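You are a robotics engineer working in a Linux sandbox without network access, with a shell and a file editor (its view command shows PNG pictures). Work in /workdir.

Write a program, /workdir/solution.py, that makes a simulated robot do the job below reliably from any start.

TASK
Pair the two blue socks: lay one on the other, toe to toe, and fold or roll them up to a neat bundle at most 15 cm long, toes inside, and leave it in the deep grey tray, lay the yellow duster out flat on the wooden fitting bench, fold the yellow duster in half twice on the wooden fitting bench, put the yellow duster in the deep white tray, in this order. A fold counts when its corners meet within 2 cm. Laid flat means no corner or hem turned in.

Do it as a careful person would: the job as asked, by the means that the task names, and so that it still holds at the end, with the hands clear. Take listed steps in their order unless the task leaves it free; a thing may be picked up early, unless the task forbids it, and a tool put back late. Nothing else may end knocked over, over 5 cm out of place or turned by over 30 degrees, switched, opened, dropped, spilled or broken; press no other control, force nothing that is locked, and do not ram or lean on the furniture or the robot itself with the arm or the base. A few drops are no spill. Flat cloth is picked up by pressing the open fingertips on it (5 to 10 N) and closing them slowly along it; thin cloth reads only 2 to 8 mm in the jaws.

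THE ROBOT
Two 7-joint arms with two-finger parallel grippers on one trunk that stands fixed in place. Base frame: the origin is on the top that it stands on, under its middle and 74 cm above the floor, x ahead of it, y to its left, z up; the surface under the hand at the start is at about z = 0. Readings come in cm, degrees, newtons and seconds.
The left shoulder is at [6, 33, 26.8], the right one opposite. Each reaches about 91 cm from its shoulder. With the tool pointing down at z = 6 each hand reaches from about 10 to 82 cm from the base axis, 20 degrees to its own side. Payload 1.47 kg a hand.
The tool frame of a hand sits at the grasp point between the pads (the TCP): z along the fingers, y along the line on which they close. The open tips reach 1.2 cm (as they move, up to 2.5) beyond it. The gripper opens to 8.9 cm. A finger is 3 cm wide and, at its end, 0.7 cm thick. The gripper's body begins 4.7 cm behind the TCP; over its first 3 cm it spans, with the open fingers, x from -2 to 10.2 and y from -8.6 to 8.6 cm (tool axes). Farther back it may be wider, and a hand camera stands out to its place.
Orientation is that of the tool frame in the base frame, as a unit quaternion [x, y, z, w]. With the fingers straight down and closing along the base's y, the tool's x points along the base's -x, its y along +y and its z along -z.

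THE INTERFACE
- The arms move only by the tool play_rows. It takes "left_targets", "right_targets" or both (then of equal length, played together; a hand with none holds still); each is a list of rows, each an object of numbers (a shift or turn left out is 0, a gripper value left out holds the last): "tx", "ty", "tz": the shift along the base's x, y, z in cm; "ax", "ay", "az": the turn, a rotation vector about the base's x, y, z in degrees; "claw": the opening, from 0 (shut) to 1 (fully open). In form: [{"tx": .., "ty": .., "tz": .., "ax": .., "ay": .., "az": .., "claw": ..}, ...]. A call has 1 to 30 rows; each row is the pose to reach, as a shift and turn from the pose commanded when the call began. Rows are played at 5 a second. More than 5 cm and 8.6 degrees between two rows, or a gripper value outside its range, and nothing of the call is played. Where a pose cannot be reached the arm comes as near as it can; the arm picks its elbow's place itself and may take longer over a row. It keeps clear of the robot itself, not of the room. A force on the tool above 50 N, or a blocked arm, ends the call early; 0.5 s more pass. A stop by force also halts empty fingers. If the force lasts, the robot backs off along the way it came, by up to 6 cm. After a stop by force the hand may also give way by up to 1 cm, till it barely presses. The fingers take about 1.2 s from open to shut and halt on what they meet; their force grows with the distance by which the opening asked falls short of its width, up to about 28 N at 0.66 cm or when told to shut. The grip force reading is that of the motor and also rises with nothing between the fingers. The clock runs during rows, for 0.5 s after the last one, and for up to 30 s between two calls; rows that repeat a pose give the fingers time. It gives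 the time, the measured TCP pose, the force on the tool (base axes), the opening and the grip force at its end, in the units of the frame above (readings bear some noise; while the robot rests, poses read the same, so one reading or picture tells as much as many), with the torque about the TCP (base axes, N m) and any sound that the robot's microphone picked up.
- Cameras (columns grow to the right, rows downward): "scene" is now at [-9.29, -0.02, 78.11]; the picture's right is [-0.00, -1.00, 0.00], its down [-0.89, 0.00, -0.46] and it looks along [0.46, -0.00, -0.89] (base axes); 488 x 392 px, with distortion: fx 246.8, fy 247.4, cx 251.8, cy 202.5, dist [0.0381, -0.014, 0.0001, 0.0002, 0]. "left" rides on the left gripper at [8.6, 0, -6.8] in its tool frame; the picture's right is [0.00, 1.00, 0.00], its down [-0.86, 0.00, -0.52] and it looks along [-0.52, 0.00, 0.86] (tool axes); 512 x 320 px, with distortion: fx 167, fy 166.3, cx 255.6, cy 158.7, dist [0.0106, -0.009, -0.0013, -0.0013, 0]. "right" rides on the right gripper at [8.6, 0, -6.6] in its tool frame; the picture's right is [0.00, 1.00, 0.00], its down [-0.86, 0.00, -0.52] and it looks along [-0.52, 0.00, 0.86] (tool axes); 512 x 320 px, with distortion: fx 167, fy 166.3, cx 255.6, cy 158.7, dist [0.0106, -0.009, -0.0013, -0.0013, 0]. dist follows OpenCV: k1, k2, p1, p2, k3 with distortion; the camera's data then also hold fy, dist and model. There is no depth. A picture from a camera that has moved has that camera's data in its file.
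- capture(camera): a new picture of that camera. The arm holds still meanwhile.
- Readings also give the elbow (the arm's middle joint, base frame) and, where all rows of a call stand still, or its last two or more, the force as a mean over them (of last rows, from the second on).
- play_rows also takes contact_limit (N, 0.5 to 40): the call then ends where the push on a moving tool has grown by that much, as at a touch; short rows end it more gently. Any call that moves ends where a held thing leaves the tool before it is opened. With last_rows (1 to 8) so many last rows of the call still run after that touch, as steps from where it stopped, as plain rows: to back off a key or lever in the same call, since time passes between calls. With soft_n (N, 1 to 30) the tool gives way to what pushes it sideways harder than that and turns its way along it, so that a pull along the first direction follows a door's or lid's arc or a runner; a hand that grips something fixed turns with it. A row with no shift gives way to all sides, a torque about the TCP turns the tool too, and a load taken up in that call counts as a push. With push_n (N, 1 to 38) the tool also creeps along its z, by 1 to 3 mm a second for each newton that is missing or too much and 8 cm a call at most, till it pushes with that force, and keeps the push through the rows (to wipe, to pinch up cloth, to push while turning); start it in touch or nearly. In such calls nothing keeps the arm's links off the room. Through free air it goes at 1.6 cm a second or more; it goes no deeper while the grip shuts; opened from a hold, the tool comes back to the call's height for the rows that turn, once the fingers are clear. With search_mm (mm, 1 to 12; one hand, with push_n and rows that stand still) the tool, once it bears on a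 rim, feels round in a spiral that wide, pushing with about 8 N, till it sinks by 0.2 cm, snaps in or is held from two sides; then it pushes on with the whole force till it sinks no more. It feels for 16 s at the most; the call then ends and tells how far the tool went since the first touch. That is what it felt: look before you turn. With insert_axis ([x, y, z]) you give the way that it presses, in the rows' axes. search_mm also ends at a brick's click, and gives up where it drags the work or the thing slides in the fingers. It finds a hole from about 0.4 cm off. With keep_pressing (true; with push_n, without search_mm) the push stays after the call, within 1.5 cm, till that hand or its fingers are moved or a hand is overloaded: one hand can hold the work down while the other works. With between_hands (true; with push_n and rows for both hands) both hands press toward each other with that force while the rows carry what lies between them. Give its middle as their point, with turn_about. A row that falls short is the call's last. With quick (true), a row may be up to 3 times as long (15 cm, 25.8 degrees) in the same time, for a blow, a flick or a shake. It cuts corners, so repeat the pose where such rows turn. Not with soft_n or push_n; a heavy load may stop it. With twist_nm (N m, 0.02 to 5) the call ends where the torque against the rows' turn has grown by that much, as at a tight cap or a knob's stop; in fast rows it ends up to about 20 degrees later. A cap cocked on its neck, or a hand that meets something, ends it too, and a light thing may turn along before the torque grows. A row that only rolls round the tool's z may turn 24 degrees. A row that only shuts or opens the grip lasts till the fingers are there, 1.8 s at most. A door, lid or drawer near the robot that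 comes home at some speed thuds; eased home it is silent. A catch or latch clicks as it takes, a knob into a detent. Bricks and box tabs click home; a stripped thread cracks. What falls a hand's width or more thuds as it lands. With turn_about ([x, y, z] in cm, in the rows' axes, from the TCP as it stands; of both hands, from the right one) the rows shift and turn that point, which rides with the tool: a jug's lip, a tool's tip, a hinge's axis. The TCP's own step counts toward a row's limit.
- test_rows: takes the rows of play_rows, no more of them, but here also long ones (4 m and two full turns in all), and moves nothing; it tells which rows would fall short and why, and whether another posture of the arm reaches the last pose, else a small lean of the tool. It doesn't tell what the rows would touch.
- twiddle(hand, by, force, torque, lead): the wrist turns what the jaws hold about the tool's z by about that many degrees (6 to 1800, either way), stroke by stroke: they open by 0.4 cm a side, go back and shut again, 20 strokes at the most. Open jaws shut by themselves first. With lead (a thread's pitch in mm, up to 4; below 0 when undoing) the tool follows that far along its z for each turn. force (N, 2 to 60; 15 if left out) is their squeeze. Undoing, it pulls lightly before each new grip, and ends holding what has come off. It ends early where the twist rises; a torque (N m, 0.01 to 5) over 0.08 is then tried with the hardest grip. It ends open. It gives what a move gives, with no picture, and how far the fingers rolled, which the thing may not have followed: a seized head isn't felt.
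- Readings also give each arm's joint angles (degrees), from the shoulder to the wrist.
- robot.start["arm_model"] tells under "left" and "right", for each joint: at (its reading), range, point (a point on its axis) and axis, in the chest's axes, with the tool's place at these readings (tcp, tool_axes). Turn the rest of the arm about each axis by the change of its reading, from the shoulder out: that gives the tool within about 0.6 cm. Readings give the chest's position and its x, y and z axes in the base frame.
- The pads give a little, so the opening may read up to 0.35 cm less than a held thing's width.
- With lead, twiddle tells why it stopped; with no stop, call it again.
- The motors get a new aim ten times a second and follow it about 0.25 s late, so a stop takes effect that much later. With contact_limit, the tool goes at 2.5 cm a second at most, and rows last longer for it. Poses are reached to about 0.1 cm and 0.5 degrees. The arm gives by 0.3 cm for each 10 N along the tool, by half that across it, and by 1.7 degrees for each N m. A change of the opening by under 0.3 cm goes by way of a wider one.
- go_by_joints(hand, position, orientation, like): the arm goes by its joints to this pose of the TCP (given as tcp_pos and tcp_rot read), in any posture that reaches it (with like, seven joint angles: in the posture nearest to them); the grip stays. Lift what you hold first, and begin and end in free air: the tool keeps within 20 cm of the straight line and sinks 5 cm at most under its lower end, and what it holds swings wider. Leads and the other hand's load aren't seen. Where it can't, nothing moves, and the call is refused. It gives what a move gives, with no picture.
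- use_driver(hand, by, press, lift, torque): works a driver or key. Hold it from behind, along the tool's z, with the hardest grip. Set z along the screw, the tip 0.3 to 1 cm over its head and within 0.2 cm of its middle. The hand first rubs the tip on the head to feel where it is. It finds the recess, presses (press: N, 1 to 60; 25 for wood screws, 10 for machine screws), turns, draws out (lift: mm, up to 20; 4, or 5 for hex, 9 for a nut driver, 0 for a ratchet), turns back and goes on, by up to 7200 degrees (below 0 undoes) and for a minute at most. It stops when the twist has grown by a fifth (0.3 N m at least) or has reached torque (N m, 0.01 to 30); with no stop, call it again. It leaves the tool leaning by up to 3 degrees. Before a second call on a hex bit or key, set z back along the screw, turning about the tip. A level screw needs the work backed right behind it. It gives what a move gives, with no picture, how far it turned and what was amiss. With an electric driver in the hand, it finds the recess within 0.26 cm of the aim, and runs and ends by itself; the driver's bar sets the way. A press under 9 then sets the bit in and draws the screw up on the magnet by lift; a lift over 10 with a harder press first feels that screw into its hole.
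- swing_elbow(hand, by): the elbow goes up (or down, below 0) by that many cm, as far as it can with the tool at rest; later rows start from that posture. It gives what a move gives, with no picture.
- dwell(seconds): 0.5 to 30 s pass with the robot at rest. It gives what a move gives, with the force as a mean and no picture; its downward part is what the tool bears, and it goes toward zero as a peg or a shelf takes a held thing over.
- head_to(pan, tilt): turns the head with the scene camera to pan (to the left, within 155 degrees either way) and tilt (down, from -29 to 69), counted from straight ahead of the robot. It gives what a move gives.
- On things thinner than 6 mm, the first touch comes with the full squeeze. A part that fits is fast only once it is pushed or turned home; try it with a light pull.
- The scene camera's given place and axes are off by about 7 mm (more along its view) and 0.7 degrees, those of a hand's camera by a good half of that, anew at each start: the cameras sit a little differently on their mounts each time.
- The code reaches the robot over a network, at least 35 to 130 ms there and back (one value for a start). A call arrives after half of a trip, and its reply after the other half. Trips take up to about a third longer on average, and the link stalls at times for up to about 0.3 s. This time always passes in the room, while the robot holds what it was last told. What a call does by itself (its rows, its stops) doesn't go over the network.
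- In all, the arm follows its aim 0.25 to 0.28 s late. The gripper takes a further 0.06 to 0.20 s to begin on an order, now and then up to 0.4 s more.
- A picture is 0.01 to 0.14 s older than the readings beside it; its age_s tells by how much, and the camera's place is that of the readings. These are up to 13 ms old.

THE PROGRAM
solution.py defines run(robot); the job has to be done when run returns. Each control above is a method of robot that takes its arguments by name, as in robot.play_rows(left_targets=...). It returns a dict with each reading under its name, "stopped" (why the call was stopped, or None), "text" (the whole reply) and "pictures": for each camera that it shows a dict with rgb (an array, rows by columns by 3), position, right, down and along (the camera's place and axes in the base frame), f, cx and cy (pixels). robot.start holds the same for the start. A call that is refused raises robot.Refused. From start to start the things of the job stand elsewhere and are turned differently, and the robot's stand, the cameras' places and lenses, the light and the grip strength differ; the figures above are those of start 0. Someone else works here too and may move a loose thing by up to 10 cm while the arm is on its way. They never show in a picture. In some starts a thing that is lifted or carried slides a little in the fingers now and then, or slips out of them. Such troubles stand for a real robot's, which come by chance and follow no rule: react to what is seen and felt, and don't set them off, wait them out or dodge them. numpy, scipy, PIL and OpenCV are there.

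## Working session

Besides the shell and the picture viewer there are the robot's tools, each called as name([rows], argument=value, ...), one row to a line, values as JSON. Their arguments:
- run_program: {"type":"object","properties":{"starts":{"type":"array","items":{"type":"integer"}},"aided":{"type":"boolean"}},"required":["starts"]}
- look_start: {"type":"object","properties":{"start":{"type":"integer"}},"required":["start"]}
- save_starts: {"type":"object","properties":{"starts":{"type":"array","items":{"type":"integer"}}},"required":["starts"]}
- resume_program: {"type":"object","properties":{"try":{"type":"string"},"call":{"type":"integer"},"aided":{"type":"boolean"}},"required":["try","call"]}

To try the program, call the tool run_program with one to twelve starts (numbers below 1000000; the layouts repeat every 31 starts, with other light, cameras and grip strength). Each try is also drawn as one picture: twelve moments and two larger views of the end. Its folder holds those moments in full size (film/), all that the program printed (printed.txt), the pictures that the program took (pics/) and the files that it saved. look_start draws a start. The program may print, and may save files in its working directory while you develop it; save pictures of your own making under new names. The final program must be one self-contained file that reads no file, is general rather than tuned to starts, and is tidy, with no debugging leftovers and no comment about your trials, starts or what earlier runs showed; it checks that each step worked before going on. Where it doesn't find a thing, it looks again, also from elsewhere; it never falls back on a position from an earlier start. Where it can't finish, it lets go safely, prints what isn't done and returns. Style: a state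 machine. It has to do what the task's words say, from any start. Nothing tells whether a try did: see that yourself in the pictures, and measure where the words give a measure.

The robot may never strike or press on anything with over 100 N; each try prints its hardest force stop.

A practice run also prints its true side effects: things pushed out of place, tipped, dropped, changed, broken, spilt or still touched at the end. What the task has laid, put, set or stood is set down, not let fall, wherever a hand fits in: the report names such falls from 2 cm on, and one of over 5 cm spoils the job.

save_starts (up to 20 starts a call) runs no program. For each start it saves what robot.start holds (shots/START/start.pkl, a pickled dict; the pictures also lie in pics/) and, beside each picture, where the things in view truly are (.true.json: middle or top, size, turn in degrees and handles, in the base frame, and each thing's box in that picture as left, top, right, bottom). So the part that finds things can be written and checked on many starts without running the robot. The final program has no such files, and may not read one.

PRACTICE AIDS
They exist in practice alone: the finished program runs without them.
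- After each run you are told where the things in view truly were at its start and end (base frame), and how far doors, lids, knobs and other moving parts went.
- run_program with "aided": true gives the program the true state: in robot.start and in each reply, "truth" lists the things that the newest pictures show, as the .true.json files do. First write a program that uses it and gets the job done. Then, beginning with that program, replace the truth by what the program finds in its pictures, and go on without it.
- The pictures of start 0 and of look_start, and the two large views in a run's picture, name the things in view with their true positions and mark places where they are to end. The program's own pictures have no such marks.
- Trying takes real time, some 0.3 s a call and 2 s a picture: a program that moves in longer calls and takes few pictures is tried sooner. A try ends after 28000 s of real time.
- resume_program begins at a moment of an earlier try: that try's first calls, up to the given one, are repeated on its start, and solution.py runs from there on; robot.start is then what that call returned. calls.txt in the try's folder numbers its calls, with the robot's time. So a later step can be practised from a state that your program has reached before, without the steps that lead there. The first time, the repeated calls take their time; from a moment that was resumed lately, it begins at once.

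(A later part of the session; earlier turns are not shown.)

```bash
cd /workdir; cat src/c_arms.py
```

```text
# --------------------------------------------------------------------------------------------
# Arms
# --------------------------------------------------------------------------------------------

PRESS = 0.45                # how far a pinch presses beyond the first touch
EMPTY = 0.15                # shut jaws that read less hold nothing


class Arms:
    """Moves, pinches and looks with either hand or both. Paths are given as {hand: [Pose, ...]}."""

    def __init__(self, robot):
        self.robot = robot
        self.room = None
        self.reading = robot.start
        self.aim = {hand: self.measured(hand) for hand in HANDS}
        self.opening = {hand: OPEN for hand in HANDS}
        self.leeway = 0.0       # how much of the arms' safety margin may be used up
        self.mount_errors = {hand: [] for hand in HANDS}

    def measured(self, hand):
        return np.array(self.reading[hand + "_tcp_pos"], float), Rotation.from_quat(self.reading[hand + "_tcp_rot"])

    def joints(self, hand):
        return np.array(self.reading[hand + "_joint angles"], float)

    def arm(self, hand):
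        return Arm.at_joints(hand, self.joints(hand))

    def force(self, hand):
        return np.array(self.reading.get(hand + "_mean force", self.reading[hand + "_ft_force"]), float)

    def width(self, hand):
        return float(self.reading[hand + "_gripper_width"])

    def holds(self, hand):
        return self.opening[hand] == 0.0

    def pose(self, hand):
        """The pose that a hand was told to take, with its turn counted the way that its wrist is wound."""
        pose = Pose.of_tool(*self.aim[hand], self.opening[hand])
        return replace(pose, turn=wrap(pose.turn, pose.turn - pose.roll(hand) + SIGN[hand] * self.joints(hand)[6]))

    def poses(self):
        return {hand: self.pose(hand) for hand in HANDS}

    def move(self, control, goals, **arguments):
        """Calls one of the robot's controls and returns why it stopped short of the goals, if it did."""
        try:
            self.reading = control(**arguments)
        except self.robot.Refused as refusal:
            raise NoWay(f"a move was refused: {refusal}")
        stopped = self.reading["stopped"]
        for hand in set(HANDS) - set(goals):
            if norm(self.measured(hand)[0] - self.aim[hand][0]) > 0.8:
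                self.aim[hand] = self.measured(hand)
        for hand, goal in goals.items():
            position, rotation = self.measured(hand)
            miss = norm(position - goal.tcp(self.opening[hand]))
            astray = stopped or miss > 0.8 or np.degrees((rotation * goal.rotation().inv()).magnitude()) > 3
            self.aim[hand] = (position, rotation) if astray else (goal.tcp(self.opening[hand]), goal.rotation())
            if miss > 2.0 and not stopped:
                stopped = f"the {hand} hand fell short"
        return stopped

    def play(self, rows, openings=None, **options):
        """Plays rows of poses, as many for each hand, with the jaws' opening for each row if it is to
        change. Returns why they were stopped, if they were."""
        def row(hand, pose, opening):
            position, rotation = self.aim[hand]
            values = (*(pose.tcp(opening) - position), *(pose.rotation() * rotation.inv()).as_rotvec(degrees=True), opening / OPEN)
            return dict(zip(("tx", "ty", "tz", "ax", "ay", "az", "claw"), map(float, values)))

        rows = {hand: list(zip(poses, repeat(self.opening[hand]) if openings is None else openings)) for hand, poses in rows.items()}
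        for first in range(0, len(next(iter(rows.values()))), 30):
            part = {hand: steps[first:first + 30] for hand, steps in rows.items()}
            targets = {hand + "_targets": [row(hand, *step) for step in steps] for hand, steps in part.items()}
            self.opening.update({hand: steps[-1][1] for hand, steps in part.items()})
            stopped = self.move(self.robot.play_rows, {hand: steps[-1][0] for hand, steps in part.items()}, **targets, **options)
            if stopped:
                return stopped
        return None

    def steer(self, rows, **options):
        """Plays rows as far as they keep the arms clear, and sets elbows right on the way where they drift."""
        just_set = False
        while True:
            counts = {hand: self.safe_rows(hand, rows[hand], alone=len(rows) == 1) for hand in rows}
            count = min(counts.values())
            if count == 0 and just_set:
                raise NoWay("an arm would touch something")
            stopped = self.play({hand: rows[hand][:count] for hand in rows}, **options)
            rows, just_set = {hand: rows[hand][count:] for hand in rows}, True
            if stopped or not any(rows.values()):
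                return stopped
            for hand in rows:
                if counts[hand] == count:
                    self.set_elbow(hand)

    def safe_rows(self, hand, rows, alone):
        """How many of the rows can be played before the elbow has to be set right."""
        postures = follow(hand, self.joints(hand), rows, self.opening[hand])
        arm, unclear = Arm.at_joints(hand, postures), ~self.clear(hand, postures, alone)
        drift = np.abs(arm.swivel() - self.room.swivel[hand])
        if not unclear.any() and drift.max() < max(drift[0] + 3.0, 22.0):
            return len(rows)
        return np.argmax(np.r_[unclear, True] | np.r_[False, (drift > 10.0) & (arm.tip[:, 2] > 2.5)])

    def set_elbow(self, hand):
        """Brings an elbow to its usual swivel, in steps so small that the hand stays where it is."""
        pose = self.pose(hand)
        for _ in range(6):
            start, lack = self.joints(hand), self.room.swivel[hand] - self.arm(hand).swivel()
            if abs(lack) < 4.0:
                return
            ends = self.room.postures(hand, replace(pose, swivel=np.clip(lack, -13.0, 13.0) - lack), self.opening[hand])
            step = min(ends - start, key=lambda step: np.abs(step).max())
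            posture = follow(hand, start + step * min(25.0 / np.abs(step).max(), 1.0), [pose], self.opening[hand])[0]
            if np.abs(posture - start).max() > 35.0 or not self.clear(hand, sweep(start, posture), alone=True).all():
                return
            self.swing(hand, pose, posture)

    def glide(self, paths, step=4.4):
        """Moves through the poses, step cm a row at most. Both hands pass their poses together."""
        stopped = self.steer(self.room.rows(self.poses(), paths, step))
        if stopped:
            raise Setback(stopped)

    def feel(self, goals, step, force):
        """Moves toward the goals until a hand meets that much resistance; tells whether one did."""
        stopped = self.steer(in_rows(self.poses(), {hand: [goal] for hand, goal in goals.items()}, step), contact_limit=force)
        if stopped and "as much as was asked" not in stopped:
            raise Setback(stopped)
        return bool(stopped)

    def clear(self, hand, postures, alone):
        """Which postures keep an arm off the walls, and if it moves alone also off the other arm."""
        now, then, other = self.arm(hand), Arm.at_joints(hand, postures), self.arm(OTHER[hand])
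        off_other = then.gap(other) + self.leeway > min(now.gap(other) - 0.5, -1.5)
        off_walls = self.room.off_walls(then) + self.leeway > np.minimum(self.room.off_walls(now) - 0.2, -0.6)
        return off_walls.all(axis=-1) & (off_other | (not alone))

    def swing(self, hand, goal, posture):
        """Goes to a pose by the joints."""
        if not self.clear(hand, sweep(self.joints(hand), posture), alone=True).all():
            raise NoWay(f"the {hand} arm would touch something")
        stopped = self.move(self.robot.go_by_joints, {hand: goal}, hand=hand, position=goal.tcp(self.opening[hand]).tolist(),
                            orientation=goal.rotation().as_quat().tolist(), like=posture.tolist())
        if stopped:
            raise Setback(stopped)

    def itinerary(self, legs):
        """How cramped it is to take the hands to poses one after the other, and the swings that do it."""
        joints, total, swings = {hand: self.joints(hand) for hand in HANDS}, 0.0, []
        for hand, goal in legs:
            ends = self.room.postures(hand, goal, self.opening[hand])
            if norm(Arm.at_joints(hand, ends[0]).centres - Arm.at_joints(hand, joints[hand]).centres).max() > 1.5:
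                cramp, way = self.room.route(hand, joints[hand], ends, Arm.at_joints(OTHER[hand], joints[OTHER[hand]]))
                swings += [(hand, Arm.at_joints(hand, stop).pose(self.opening[hand]), stop) for stop in way[:-1]] + [(hand, goal, way[-1])]
                total, joints[hand] = total + cramp, way[-1]
        return total, swings

    def travel(self, goals, openings=()):
        """Takes hands through free air to their goals, one after the other, and a hand without one home."""
        goals = {hand: self.room.within_reach(hand, replace(goal, z=max(goal.z, CLEAR))) for hand, goal in goals.items()}
        goals, jaws = {**self.room.home, **goals}, {**self.opening, **dict(openings)}
        rising = {hand: [replace(now, z=max(now.z, CLEAR))] for hand, now in self.poses().items()
                  if now.z < CLEAR - 1.5 or jaws[hand] != self.opening[hand]}
        if rising:
            self.opening.update(jaws)
            self.glide(rising)
        plans = []
        for by_home, (first, second) in product((0, 1), OTHER.items()):
            plans.append(self.itinerary([(second, self.room.home[second])] * by_home + [(first, goals[first]), (second, goals[second])]))
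            if plans[-1][0] < 3 * STOP:
                break
        for hand, goal, posture in min(plans, key=lambda plan: plan[0])[1]:
            try:
                self.swing(hand, goal, posture)
            except NoWay:
                self.glide({hand: [unwound(hand, goal)]})

    def run_jaws(self, poses, openings):
        stopped = self.play(poses, openings)
        if stopped:
            raise Setback(stopped)

    def set_jaws(self, poses, opening, rest=1):
        """Slowly opens or closes the jaws with the fingertips kept at their height, then rests for some rows."""
        now = min(max(self.width(hand) for hand in poses), OPEN)
        openings = [*np.linspace(now, opening, 2 + int(abs(opening - now) / 0.9)), *[opening] * rest]
        self.run_jaws({hand: [pose] * len(openings) for hand, pose in poses.items()}, openings)

    def touch(self, grips, top):
        """Lowers the fingertips onto cloth that is no higher than top; returns how high each hand met it."""
        self.glide({hand: [replace(grip, z=top + 0.3)] for hand, grip in grips.items()}, 3.0)
        heights = {}
        for hand, grip in grips.items():
            self.feel({hand: replace(grip, z=-0.3)}, 0.4, 3.5)
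            heights[hand] = Pose.of_tool(*self.measured(hand), self.opening[hand]).z
        return heights

    def pinch(self, grips, top, press=PRESS):
        """Presses the open fingertips on cloth and closes them along it."""
        heights = self.touch(grips, top)
        self.set_jaws({hand: replace(grip, z=max(heights[hand] - press, 0.03)) for hand, grip in grips.items()}, 0.0, rest=2)
        self.check_hold(grips)

    def scoop(self, grips, inward, flap):
        """Takes layers of cloth by their edge: one fingertip presses them down and stays, while the
        other sweeps the edge in along the bench."""
        heights = self.touch(grips, flap.top)

        def pose(hand, width):
            tilt = min(np.degrees(np.arcsin(np.clip((heights[hand] - flap.sink) / (width + FINGER_END), 0.0, 1.0))), 22.0)
            return by_finger(grips[hand].xy + inward * flap.opening / 2, heights[hand] - flap.press, inward, grips[hand].turn, tilt, width)

        widths = [*np.linspace(flap.opening, flap.thickness, 2 + int((flap.opening - flap.thickness) / flap.pace)), *[flap.thickness] * 4]
        down = in_rows(self.poses(), {hand: [pose(hand, flap.opening)] * 2 for hand in grips}, 0.5)
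        self.run_jaws(down, None)
        self.run_jaws({hand: [pose(hand, width) for width in widths] for hand in grips}, widths[:-4] + [0.0] * 4)
        self.check_hold(grips)

    def check_hold(self, hands):
        for hand in hands:
            if self.width(hand) < EMPTY:
                raise Setback(f"the {hand} hand holds nothing")

    def let_go(self, hands, opening):
        poses = {hand: self.pose(hand) for hand in hands}
        self.set_jaws(poses, opening)
        self.glide({hand: [pose.shifted(up=3), pose.shifted(up=8)] for hand, pose in poses.items()}, 2.7)

    def open_from(self, hand, still, opening):
        """Opens the jaws so that the finger on one side stays where it is."""
        pose, now = self.pose(hand), self.width(hand)
        across = pose.axes()[1] * np.sign(pose.axes()[1][:2] @ still)
        widths = [*np.linspace(now, opening, 2 + int((opening - now) / 0.6)), opening]
        self.run_jaws({hand: [pose.shifted(across[:2] * (now - width) / 2, across[2] * (now - width) / 2) for width in widths]}, widths)

    def scene(self, pan, tilt=66.0):
        self.move(self.robot.head_to, {}, pan=pan, tilt=tilt)
        return self.picture("scene")

    def picture(self, camera):
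        view = View(self.robot.capture(camera=camera)["pictures"][camera])
        if camera != "scene":
            self.correct(view, camera)
            view.block(self.arm(OTHER[camera]))
            for base in SHOULDER.values():
                view.block(Balls([[*base[:2], z] for z in (3, 9, 15, 21, 27)], [6.0, 6.0, 6.5, 8.5, 10.0]))
        if self.room:
            view.balance(self.room.bench)
        return view

    def correct(self, view, hand):
        tcp, rotation = self.measured(hand)
        if self.width(hand) > OPEN - 0.1:
            error = view.mount_error(tcp, rotation)
            if error is not None:
                self.mount_errors[hand].append(error)
        if self.mount_errors[hand]:
            view.position = view.position + rotation.apply(np.median(self.mount_errors[hand], axis=0))
        view.block_fingers(tcp, rotation, self.width(hand))

    def lookouts(self, hand, box):
        """The best poses from which a hand's camera has a box on the bench in view, clear of its fingers, each with its cost."""
        height, slant, roll = (v.ravel() for v in np.meshgrid((36.0, 44.0), np.arange(-24.0, 33.0, 8.0), np.arange(-135.0, 136.0, 22.5)))
        now, outward = self.pose(hand), direction(box.centre - SHOULDER[hand][:2])
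        turn = heading(outward) + roll
        poses = Pose(np.zeros(2), 0.0, turn, unit(turn) * 13.0 + outward * slant[:, None])
        camera = raised(box.centre - outward * (height * np.tan(np.radians(slant)))[:, None], height)
        tool = np.stack(poses.axes(), -2)
        tip = camera - poses.tcp(OPEN) - CAMERA_IN_TOOL @ tool
        poses = replace(poses, xy=tip[:, :2], z=tip[:, 2])
        right, down, along = np.einsum("ct,ntb,nmb->cnm", CAMERA_AXES, tool, raised(box.corners(), 0.0) - camera[:, None])
        cut = np.max([np.abs(right) - 1.4 * along, -down - 0.88 * along, down - 0.13 * along], axis=(0, 2))
        costs = (np.maximum(cut, 0.0) + height / 8 + np.abs(slant) / 4 + np.abs(turn - now.turn) / 90 + norm(poses.xy - now.xy) / 40
                 - 100 * np.minimum(self.room.margin(hand, poses, alone=True) - 1.5, 0.0))
        return [(costs[i], hand, poses.at(i)) for i in np.argsort(costs)[:4]]

    def look(self, box):
        """A picture of a part of the bench from above; by the hand that is holding something, if one is."""
        holding = [hand for hand in HANDS if self.holds(hand)]
        least, choice = np.inf, None
        for cost, hand, pose in sorted(chain(*(self.lookouts(hand, box) for hand in holding or HANDS)), key=lambda option: option[0]):
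            if cost + 2 * STOP < least:
                ends = self.room.postures(hand, pose, OPEN)
                cost += 2 * self.room.route(hand, self.joints(hand), ends, self.room.idle[OTHER[hand]])[0]
                least, choice = min((least, choice), (cost, (hand, pose)), key=lambda option: option[0])
        hand, pose = choice
        self.travel({hand: pose, OTHER[hand]: self.room.aside(OTHER[hand], box, self.room.arm(hand, pose))}, {} if holding else {hand: OPEN})
        return self.picture(hand)
```

```bash
cd /workdir; cat src/d_plans.py
```

```text
# --------------------------------------------------------------------------------------------
# Plans for the duster
# --------------------------------------------------------------------------------------------

SIDE = 30.0                 # room to allow for the laid-out duster
RUN_UP = 5.0                # how far its hem is dragged when it is laid
HANG = 30.0                 # height at which it is held up
CORNER_JAWS = 4.0           # opening for a pinch at a corner
OVERHANG = 0.5              # how far outside a hem the outer finger starts
SIDE_IN = 1.2               # how far from the hem beside it a corner is pinched
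SKEW = 1.15                 # by which the first fold is laid askew, since the outer layer needs more length in the second
GATHER_JAWS, GATHER_PRESS = 8.8, 0.6     # for the ridge by which the folded duster is carried
RIM_ROOM = 0.5              # how far the gripper is to stay from a tray's walls


@dataclass
class Flap:
    """How layers of cloth are taken by their edge and let go again."""
    bite: float             # from the edge to the finger that presses on them
    top: float              # the most that they may stand over the bench
    press: float            # how far they are pressed down
    thickness: float        # in the shut jaws
    short: float = 0.0      # how far short of the edge's place the jaws stop
    height: float = 2.0     # of the fingertips when they let go
    lean: float = 0.0       # of the fingers then, back toward the crease
    jaws: float = 4.0       # the opening that lets go
    overhang: float = OVERHANG
    sink: float = 0.35
    pace: float = 0.5
    aside: float = 0.0

    @property
    def opening(self):
        return self.bite + self.overhang

    def grip(self, hand, edge, inward, side):
        return unwound(hand, Pose(edge + inward * (self.bite - self.overhang) / 2, 0.0, heading(inward) + side))


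FLAT = Flap(bite=4.5, top=1.0, press=0.3, thickness=0.6, short=4.25, height=1.8, jaws=4.5, sink=0.3)
HALVED = Flap(bite=6.5, top=1.5, press=0.45, thickness=1.1, short=7.0, height=2.4, sink=0.3, aside=-1.0, pace=0.4)
TOES = Flap(bite=4.0, top=1.8, press=0.3, thickness=0.6, short=4.0, height=2.0, lean=30.0, sink=0.3)
HEELS = Flap(bite=5.5, top=3.0, press=0.35, thickness=1.0, short=3.5, height=3.0, lean=20.0)
BUNDLE = Flap(bite=8.0, top=4.0, press=0.5, thickness=1.8, height=2.2, sink=0.5)


def corner_grip(corner, toward, turn_side):
    """The pinch at a corner that closes across the hem which leads most nearly toward a heading."""
    hem = max((turned(corner.inward, a) for a in (-45, 45)), key=lambda leg: leg @ toward)
    close = np.sqrt(2) * corner.inward - hem
    return Pose(corner.xy + close * (CORNER_JAWS / 2 - OVERHANG) + hem * SIDE_IN, 0.0, heading(hem * turn_side))


def path_score(room, hand, grip, path):
    """How well one arm can pinch and then follow a path: zero at best."""
    return 3 * min(room.margin(hand, grip, alone=True) - 1.0, 0.0) + room.ease_of({hand: grip}, {hand: path})


def upright_margin(room, hand, xy, axis):
    """The margin for pinching at points with the camera one way or the other along an axis."""
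    return np.max([room.margin(hand, unwound(hand, Pose(xy, 0.0, heading(axis * side)))) for side in (-1, 1)], axis=0)


def carry_margin(room, hand, xy, z, axis):
    """The same for carrying, where the hand may lean at a small cost."""
    leans = [room.leaning(hand, unwound(hand, Pose(xy, z, heading(axis * side)))) for side in (-1, 1)]
    return np.max([np.minimum(margin, 1.0) - norm(lean) / 60 for lean, margin in leans], axis=0)


def pair_score(room, stages):
    """How well both arms can take the poses of a two-handed move. The first poses are pinches."""
    scores = []
    for number, poses in enumerate(stages):
        if number == 0:
            scores += [3 * np.minimum(room.margin(hand, pose), 1.0) - 3 for hand, pose in poses.items()]
        else:
            leans = {hand: room.leaning(hand, pose) for hand, pose in poses.items()}
            scores += [3 * np.minimum(margin, 0.0) - norm(lean) / 30 for lean, margin in leans.values()]
            poses = {hand: replace(pose, lean=leans[hand][0]) for hand, pose in poses.items()}
        scores.append(np.minimum(room.apart(poses) - 3.0, 0.0))
    return np.min(np.broadcast_arrays(*scores), axis=0)


class Sites:
    """Places where both hands can lay the duster out and fold it, with a score for each."""

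    def __init__(self, room, keep=500):
        x, y, angle = (v.ravel() for v in np.meshgrid(np.arange(10.0, 75.0, 2.0), np.arange(-45.0, 60.0, 2.0), np.arange(0.0, 360.0, 7.5)))
        centre, ahead = np.stack([x, y], -1), unit(angle)
        across = left_of(ahead) * np.sign(ahead[:, :1])
        use = (across[:, 1] > 0.45) & (room.free(centre) > SIDE / 2)
        centre, ahead, across = centre[use], ahead[use], across[use]
        rim = [(a, b) for a in np.linspace(-SIDE / 2 - RUN_UP / 2, SIDE / 2, 7) for b in np.linspace(-SIDE / 2, SIDE / 2, 7)]
        clear = np.min([room.free(centre + ahead * a + across * b) for a, b in rim], axis=0)
        use = clear > 1.0
        centre, ahead, across, clear = centre[use], ahead[use], across[use], clear[use]

        def both(margin, along, *z):
            return np.min([margin(room, hand, centre + ahead * along + across * SIGN[hand] * (SIDE / 2 - SIDE_IN), *z, across)
                           for hand in HANDS], axis=0)

        pinch = [both(upright_margin, end * (SIDE / 2 - 1.5)) for end in (1, -1)]
        reach = [both(carry_margin, end * (SIDE / 2 - 2.0), 1.0) for end in (1, -1)]
        lay = np.minimum(both(carry_margin, -SIDE / 2 - RUN_UP, HANG), reach[0])
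        fold = np.maximum(np.minimum(pinch[0], reach[1]), np.minimum(pinch[1], reach[0]))
        score = (3 * lay + 3 * np.minimum(fold, 1.0) + np.clip(pinch, -3.0, 2.5).sum(axis=0) / 2
                 + 0.7 * np.minimum(clear, 6.0) + 2 * across[:, 1])
        best = np.concatenate([np.nonzero(way)[0][np.argsort(-score[way])[:keep // 2]] for way in (ahead[:, 0] > 0, ahead[:, 0] <= 0)])
        self.centre, self.ahead, self.across = centre[best], ahead[best], across[best]
        self.score = score[best] - score.max(initial=-np.inf)


@dataclass
class Spread:
    """How to take the duster by two corners and lay it out."""
    grips: dict
    turns: dict
    centre: np.ndarray
    ahead: np.ndarray
    across: np.ndarray
    height: float = HANG    # at which it is carried there

    def held(self, along, z, gap):
        return {hand: Pose(self.centre + self.ahead * along + self.across * SIGN[hand] * gap / 2, z, self.turns[hand]) for hand in HANDS}

    def hanging(self, gap):
        return self.held(-SIDE / 2 - RUN_UP, HANG, gap)

    def carry(self, grips):
        """The paths from the pinches to where the duster hangs."""
        hem = grips["left"].xy - grips["right"].xy
        gap, swing = norm(hem) - 1.0, wrap(heading(self.across) - heading(hem))
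        hang, paths = self.hanging(gap), {hand: [] for hand in HANDS}
        for share, z in ((0.0, 3.0), (0.4, min(self.height, HANG - 5.0)), (0.7, self.height), (1.0, self.height), (1.0, HANG)):
            poses = {hand: grips[hand].toward(hang[hand], share) for hand in HANDS}
            middle = (poses["left"].xy + poses["right"].xy) / 2
            for hand in HANDS:
                paths[hand].append(Pose(middle + unit(heading(hem) + share * swing) * SIGN[hand] * gap / 2, z, poses[hand].turn))
        return paths

    def lay(self, gap):
        """The paths that trail the hanging duster onto the bench."""
        start, end = -SIDE / 2 - RUN_UP, SIDE / 2 - 1.5
        steps = ((start + 3.0, HANG - 4.5), (end - 17.0, 17.0), (end - 3.0, 3.5), (end, 0.9))
        return {hand: [self.held(along, z, gap)[hand] for along, z in steps] for hand in HANDS}

    def ease(self, room):
        carry, lay, taut = self.carry(self.grips), self.lay(SIDE - 3.0), self.hanging(SIDE - 1.0)
        return room.ease_of(self.grips, {hand: [*carry[hand], taut[hand], *lay[hand]] for hand in HANDS}) - (HANG - self.height) / 10


def spreads(room, sites, corners):
    """The most promising ways to lay the duster out by the corner for each hand, each as its rough
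    score, the part of it that does not depend on the arms' reach, and the plan."""
    hem = direction(corners["left"].xy - corners["right"].xy)
    swing = wrap(heading(sites.across) - heading(hem))
    body = np.sign(cross(hem, corners["left"].inward + corners["right"].inward))
    flipped = body * cross(sites.across, sites.ahead) > 0
    for sides in ((-1, -1), (1, -1), (1, 1), (-1, 1)):
        grips = {hand: unwound(hand, corner_grip(corners[hand], -SIGN[hand] * hem, side)) for hand, side in zip(HANDS, sides)}
        pinch = pair_score(room, [grips])
        if pinch < -4:
            continue
        turns = {hand: wrap(heading(sites.across), grips[hand].turn + swing, 180.0) for hand in HANDS}
        ways = Spread(grips, turns, sites.centre, sites.ahead, sites.across)
        hang = ways.hanging(norm(grips["left"].xy - grips["right"].xy) - 1.0)
        halfway = {hand: replace(grips[hand].toward(hang[hand], 0.4), z=CLEAR) for hand in HANDS}
        merit = (pinch + sites.score + 10 * corners["left"].quality() * corners["right"].quality()
                 - 4.0 * flipped - np.abs(swing) / 90 - norm(hang["left"].xy - grips["left"].xy) / 60)
        score = merit + 2 * pair_score(room, [grips, halfway, hang, ways.held(SIDE / 2 - 1.5, 1.0, SIDE - 2 * SIDE_IN)])
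        for i in np.argsort(-score)[:4]:
            yield score[i], merit[i], Spread(grips, {hand: turns[hand][i] for hand in HANDS}, sites.centre[i], sites.ahead[i], sites.across[i])


def plan_spread(room, sites, corners):
    """The best way to lay the duster out by two corners that seem to share a hem; None if there is none."""
    ways = []
    for left, right in permutations([corner for corner in corners if corner.quality() > 0.2], 2):
        hem = left.xy - right.xy
        skew = max(abs(wrap(heading(left.inward) - heading(-hem))), abs(wrap(heading(right.inward) - heading(hem))))
        same_side = cross(hem, left.inward) * cross(hem, right.inward) > 0
        if 19 < norm(hem) < 33 and direction(hem)[1] > 0.1 and same_side and skew < 100:
            ways += spreads(room, sites, {"left": left, "right": right})
    plans = []
    for _, merit, plan in sorted(ways, key=lambda way: -way[0])[:8]:
        for height in (HANG, 22.0, 15.0):
            ease = replace(plan, height=height).ease(room)
            if ease > -3.5 and merit > -9.0:
                plans.append((merit + 2 * ease, replace(plan, height=height)))
                break
    return best(plans)[1] if plans else None


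def fold_path(grip, goal, end_height, end_lean=0.0):
    """The arc along which a pinched hem is carried over to a goal."""
    way = goal - grip.xy
    return [Pose(grip.xy + way * share, max(rise * norm(way), end_height + lift), grip.turn,
                 grip.lean * (1 - share) - direction(way) * end_lean * share)
            for share, rise, lift in ((0.03, 0.0, 1.5), (0.25, 0.28, 0.0), (0.5, 0.38, 0.0), (0.75, 0.28, 0.0), (0.95, 0.0, 2.0), (1.0, 0.0, 0.0))]


def plan_first_fold(room, corners):
    """The best hem to carry over with both hands: the way that it goes, the grips and their goals."""
    plans = []
    for i, order in product(range(4), (1, -1)):
        source = dict(zip(HANDS, (corners[i].xy, corners[(i + 1) % 4].xy)[::order]))
        target = dict(zip(HANDS, (corners[i - 1].xy, corners[(i + 2) % 4].xy)[::order]))
        hem, over = direction(source["left"] - source["right"]), direction(sum(target[hand] - source[hand] for hand in HANDS))
        goals = {hand: target[hand] - over * FLAT.short - SIGN[hand] * hem * SIDE_IN for hand in HANDS}
        for sides in product((-90, 90), repeat=2) if hem[1] > 0.2 else ():
            grips = {hand: FLAT.grip(hand, source[hand] - SIGN[hand] * hem * SIDE_IN, over, side) for hand, side in zip(HANDS, sides)}
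            paths = {hand: fold_path(grips[hand], goals[hand], FLAT.height) for hand in HANDS}
            score = pair_score(room, [grips] + [{hand: paths[hand][k] for hand in HANDS} for k in (2, -1)])
            plans.append((score + 0.3 * hem[1], over, grips, goals))
    return best(plans)[1:]


def plan_flap(room, flap, edge, inward, place):
    """The best way to carry an edge over to a place: its score, the hand, the grip and the goal."""
    plans, goal = [], place - direction(place - edge) * flap.short
    for hand, side in product(HANDS, (-90, 90)):
        grip = flap.grip(hand, edge, inward, side)
        rims = room.off_rims(replace(grip, lean=inward * 8.0), flap.opening)
        score = path_score(room, hand, grip, fold_path(grip, goal, flap.height, flap.lean)) + 10 * min(rims - RIM_ROOM, 0.0)
        plans.append((score - abs(grip.roll(hand)) / 300, hand, grip, goal))
    return best(plans)


def plan_drag(room, corner):
    """The best way to pull the duster along by a corner, so that it opens and comes to lie where
    both hands reach it: its score, the hand, the pinch and the pose at which the pull ends."""
    ends = Grid((40.0, 10.0), 48.0, 4.0).points.reshape(-1, 2)
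    ends = ends[(room.free(ends) > 5.0) & (norm(ends - corner.xy) > 20.0)]
    length, way = norm(ends - corner.xy), direction(ends - corner.xy)
    tails = ends - 24.0 * way
    leftward = way[:, 1:] > 0
    reach = np.minimum(upright_margin(room, "left", np.where(leftward, ends, tails), way),
                       upright_margin(room, "right", np.where(leftward, tails, ends), way))
    lying = np.min([room.free(ends - way * back) - width for back, width in ((0, 6), (8, 10), (16, 14), (24, 14))], axis=0)
    passing = np.min([room.off_obstacles(ends - way * length[:, None] * share) for share in np.linspace(0, 0.8, 9)], axis=0)
    score = (np.minimum(reach, 4.0) + 0.6 * np.minimum(lying, 0.0) + 0.3 * np.minimum(passing - 12.0, 0.0)
             - 1.5 * (way @ corner.inward) + 2 * np.abs(way[:, 1]) - np.abs(length - 38.0) / 12)
    plans = []
    for hand in HANDS:
        for leg, side in ((45, 1), (45, -1), (-45, 1), (-45, -1)):
            grip = unwound(hand, corner_grip(corner, turned(corner.inward, leg), side))
            end = Pose(ends, 1.0, grip.turn + wrap(heading(-way) - heading(corner.inward)))
            margins = [room.leaning(hand, replace(end, z=z), alone=True)[1] for z in (1.0, CLEAR)]
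            total = score + 8 * (min(room.margin(hand, grip, alone=True), room.off_rims(grip, CORNER_JAWS), 0.5) + np.minimum(np.min(margins, axis=0), 0.5))
            plans.append((total.max() - abs(grip.roll(hand)) / 300, hand, grip, end.at(total.argmax())))
    return best(plans)


# --------------------------------------------------------------------------------------------
# Plans for the socks and the trays
# --------------------------------------------------------------------------------------------

TOE_GRIP = (3.9, 2.7)       # back from the toe and toward the sole: the sock hangs straight from there
TOE_JAWS = 3.0
TOE_SHRINK = 0.6            # by which the pinch leaves a toe shorter
TOES_SHORT = 6.0            # how far short of the cuffs the toes are laid
TOES_ASIDE = 2.0            # and how far toward the heels' side


def hanging_path(grip, rise, place, lay):
    """Peels a sock off the bench along one heading, and lays it down along another with its held end at a place."""
    up = [(1, 4, 5), (9, 12, 15), (22, 25, 30), (32, 37, 45)]
    down = [(35, 37, 45), (35, 35.5, 45), (20, 21.5, 35), (7, 8.5, 25), (0, 1.2, 20)]
    return [Pose(start.xy + unit(way) * along, z, start.turn, unit(way) * lean)
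            for start, way, steps in ((grip, rise, up), (place, lay, down)) for along, z, lean in steps]


@dataclass
class Stack:
    """How one hand lays the upper sock on the lower."""
    hand: str
    grip: Pose
    upper: Sock
    lower: Sock

    def path(self, grip):
        upper, lower = self.upper, self.lower
        place = Pose(lower.on_foot(*TOE_GRIP) + lower.foot * TOE_SHRINK, 0.0, grip.turn + wrap(heading(lower.chord) - heading(upper.chord)))
        return hanging_path(grip, heading(upper.chord), place, heading(lower.chord))

    def cramped(self, room):
        """The socks whose toes lie too near a tray, each with the hand's lean there and the other sock."""
        ends = ((self.lower, 20.0, self.upper), (self.upper, 0.0, self.lower))
        return [(sock, lean, other) for sock, lean, other in ends if toe_room(room, sock, lean) < RIM_ROOM]


def plan_stack(room, socks):
    """The best way to lay one sock on the other."""
    plans = []
    for hand, side, (upper, lower) in product(HANDS, (-90, 90), (socks, socks[::-1])):
        plan = Stack(hand, unwound(hand, Pose(upper.on_foot(*TOE_GRIP), 0.0, heading(upper.chord) + side)), upper, lower)
        score = path_score(room, hand, plan.grip, plan.path(plan.grip)) + min(room.free(lower.shape.outline).min(), 6.0) / 2
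        plans.append((score - abs(plan.grip.roll(hand)) / 300, plan))
    return best(plans)[1]


def plan_lay_out(room, end, inward, sock):
    """The best way to take a sock by an end and lay it out where it lay before: the hand, the pinch and the path."""
    plans = []
    for hand, side in product(HANDS, (-90, 90)):
        grip = unwound(hand, Pose(end + inward * 2.5, 0.0, heading(inward) + side))
        place = Pose(sock.on_foot(*TOE_GRIP), 0.0, grip.turn + wrap(heading(sock.chord) - heading(inward)))
        path = hanging_path(grip, heading(inward), place, heading(sock.chord))
        plans.append((path_score(room, hand, grip, path) + 10 * min(room.off_rims(grip, TOE_JAWS), 0.0), hand, grip, path))
    return best(plans)[1:]


def toe_room(room, sock, lean, shift=np.zeros(2)):
    """How far the gripper is from the trays when it holds a sock's toe on the bench."""
    return room.off_rims(Pose(sock.on_foot(*TOE_GRIP) + shift, 0.0, heading(sock.chord) + 90, sock.chord * lean), TOE_JAWS)


def plan_draw(room, sock, lean, other):
    """The best way to draw a sock along by its cuff till its toe has room: the hand, the pinch and the shift."""
    shifts = (np.arange(2.0, 12.0)[:, None, None] * unit(heading(sock.chord) + np.arange(-30.0, 31.0, 5.0))).reshape(-1, 2)
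    outlines = sock.shape.outline[::5] + shifts[:, None]
    score = (5 * np.minimum(toe_room(room, sock, lean, shifts - 0.5 * direction(shifts)), RIM_ROOM + 0.2) - norm(shifts) / 5
             + np.minimum(room.free(outlines).min(axis=1), 0.5) - np.abs(cross(sock.chord, shifts)) / 3
             + 2 * np.minimum(other.shape.distance(outlines).min(axis=1), 0.8))
    plans = []
    for hand in HANDS:
        xy = sock.cuff - sock.leg * 2.5
        grip = room.within_reach(hand, Pose(xy, 0.0, heading(xy - SHOULDER[hand][:2])))
        total = score + 3 * np.minimum(room.leaning(hand, grip.shifted(shifts, 1.0), alone=True)[1], 0.0) + path_score(room, hand, grip, [grip])
        plans.append((total.max(), hand, grip, shifts[total.argmax()]))
    return best(plans)[1:]


def lay_path(place, inward, hanging):
    """Lowers what hangs from the jaws and draws it back, so that it comes to lie along inward from a place."""
    return [replace(place, xy=place.xy + inward * ahead, z=place.z + up)
            for ahead, up in ((hanging - 1.0, max(hanging + 2.0, 8.0)), (hanging - 1.5, hanging - 1.5), (0.4 * hanging, 0.55 * hanging), (0.0, 0.0))]


def plan_place(room, hand, tray, flap, size, side):
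    """The best way to lay something that is held by an edge square in a tray: its score, the pose
    at which it is let go, and the way that it lies from there. size is its length and width."""
    slack = np.maximum((TRAY_SIDE - size) / 2 - 2.0, 0.0)
    along, across, angle, tilt = (v.ravel() for v in np.meshgrid(*(np.linspace(-1, 1, 5) * most for most in slack),
                                                                 tray.angle + np.arange(4) * 90.0, np.arange(-20.0, 21.0, 5.0)))
    inward, turn = unit(angle), angle + side
    xy = tray.centre + inward * (along + flap.bite - (size[0] + flap.thickness) / 2)[:, None] + left_of(inward) * across[:, None]
    poses = unwound(hand, Pose(xy, flap.height, turn, unit(turn) * tilt[:, None]))
    margin = np.min([room.margin(hand, pose, alone=True) for pose in lay_path(poses, inward, size[0] - flap.bite)], axis=0)
    rims = room.off_rims(poses.shifted(-inward * (flap.jaws - flap.thickness) / 2), flap.jaws)
    score = (3 * np.minimum(margin - 0.5, 0.0) + 5 * np.minimum(rims - RIM_ROOM, 0.0) - np.abs(tilt) / 10 - np.hypot(along, across) / 3
             - np.abs(poses.roll(hand)) / 300)
    return score.max(), poses.at(score.argmax()), inward[score.argmax()]


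def plan_stow(room, flap, edge, inward, size, tray):
    """The best way to take something by an edge to a tray: its score, the hand, the grip and the camera's side."""
    plans = []
    for hand, side in product(HANDS, (-90, 90)):
        grip = flap.grip(hand, edge, inward, side)
        rims = room.off_rims(replace(grip, lean=inward * 12.0), flap.opening)
        score = (path_score(room, hand, grip, [grip.shifted(up=CLEAR)]) + 10 * min(rims - RIM_ROOM, 0.0)
                 + plan_place(room, hand, tray, flap, size, side)[0])
        plans.append((score - abs(grip.roll(hand)) / 300, hand, grip, side))
    return best(plans)


def plan_middle(room, hand, box, z):
    """The best pose for open jaws in the middle of a square and in line with it, with its score."""
    turn, tilt = (v.ravel() for v in np.meshgrid(box.angle + np.arange(4) * 90.0, np.arange(-20.0, 21.0, 5.0)))
    poses = unwound(hand, Pose(box.centre, z, turn, unit(turn) * tilt[:, None]))
    margin = np.minimum(room.margin(hand, poses, alone=True), room.leaning(hand, poses.shifted(up=CLEAR), alone=True)[1])
    score = (3 * np.minimum(margin - 0.5, 0.0) + 5 * np.minimum(room.off_rims(poses, GATHER_JAWS) - RIM_ROOM, 0.0)
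             - np.abs(tilt) / 10 - np.abs(poses.roll(hand)) / 300)
    return score.max(), poses.at(score.argmax())


def plan_rest(room, hand, near, z):
    """The pose at a height over the clear place near a point on which a hand can best set cloth down."""
    xy = Grid(near, 60.0, 3.0).points.reshape(-1, 2)
    poses = Pose(xy, 1.0, heading(xy - SHOULDER[hand][:2]))
    margin = np.minimum(room.margin(hand, poses, alone=True), room.leaning(hand, replace(poses, z=z), alone=True)[1])
    return replace(poses.at(np.argmax(np.minimum(room.free(xy), 14.0) + 5 * np.minimum(margin, 0.5) - norm(xy - near) / 10)), z=z)
```

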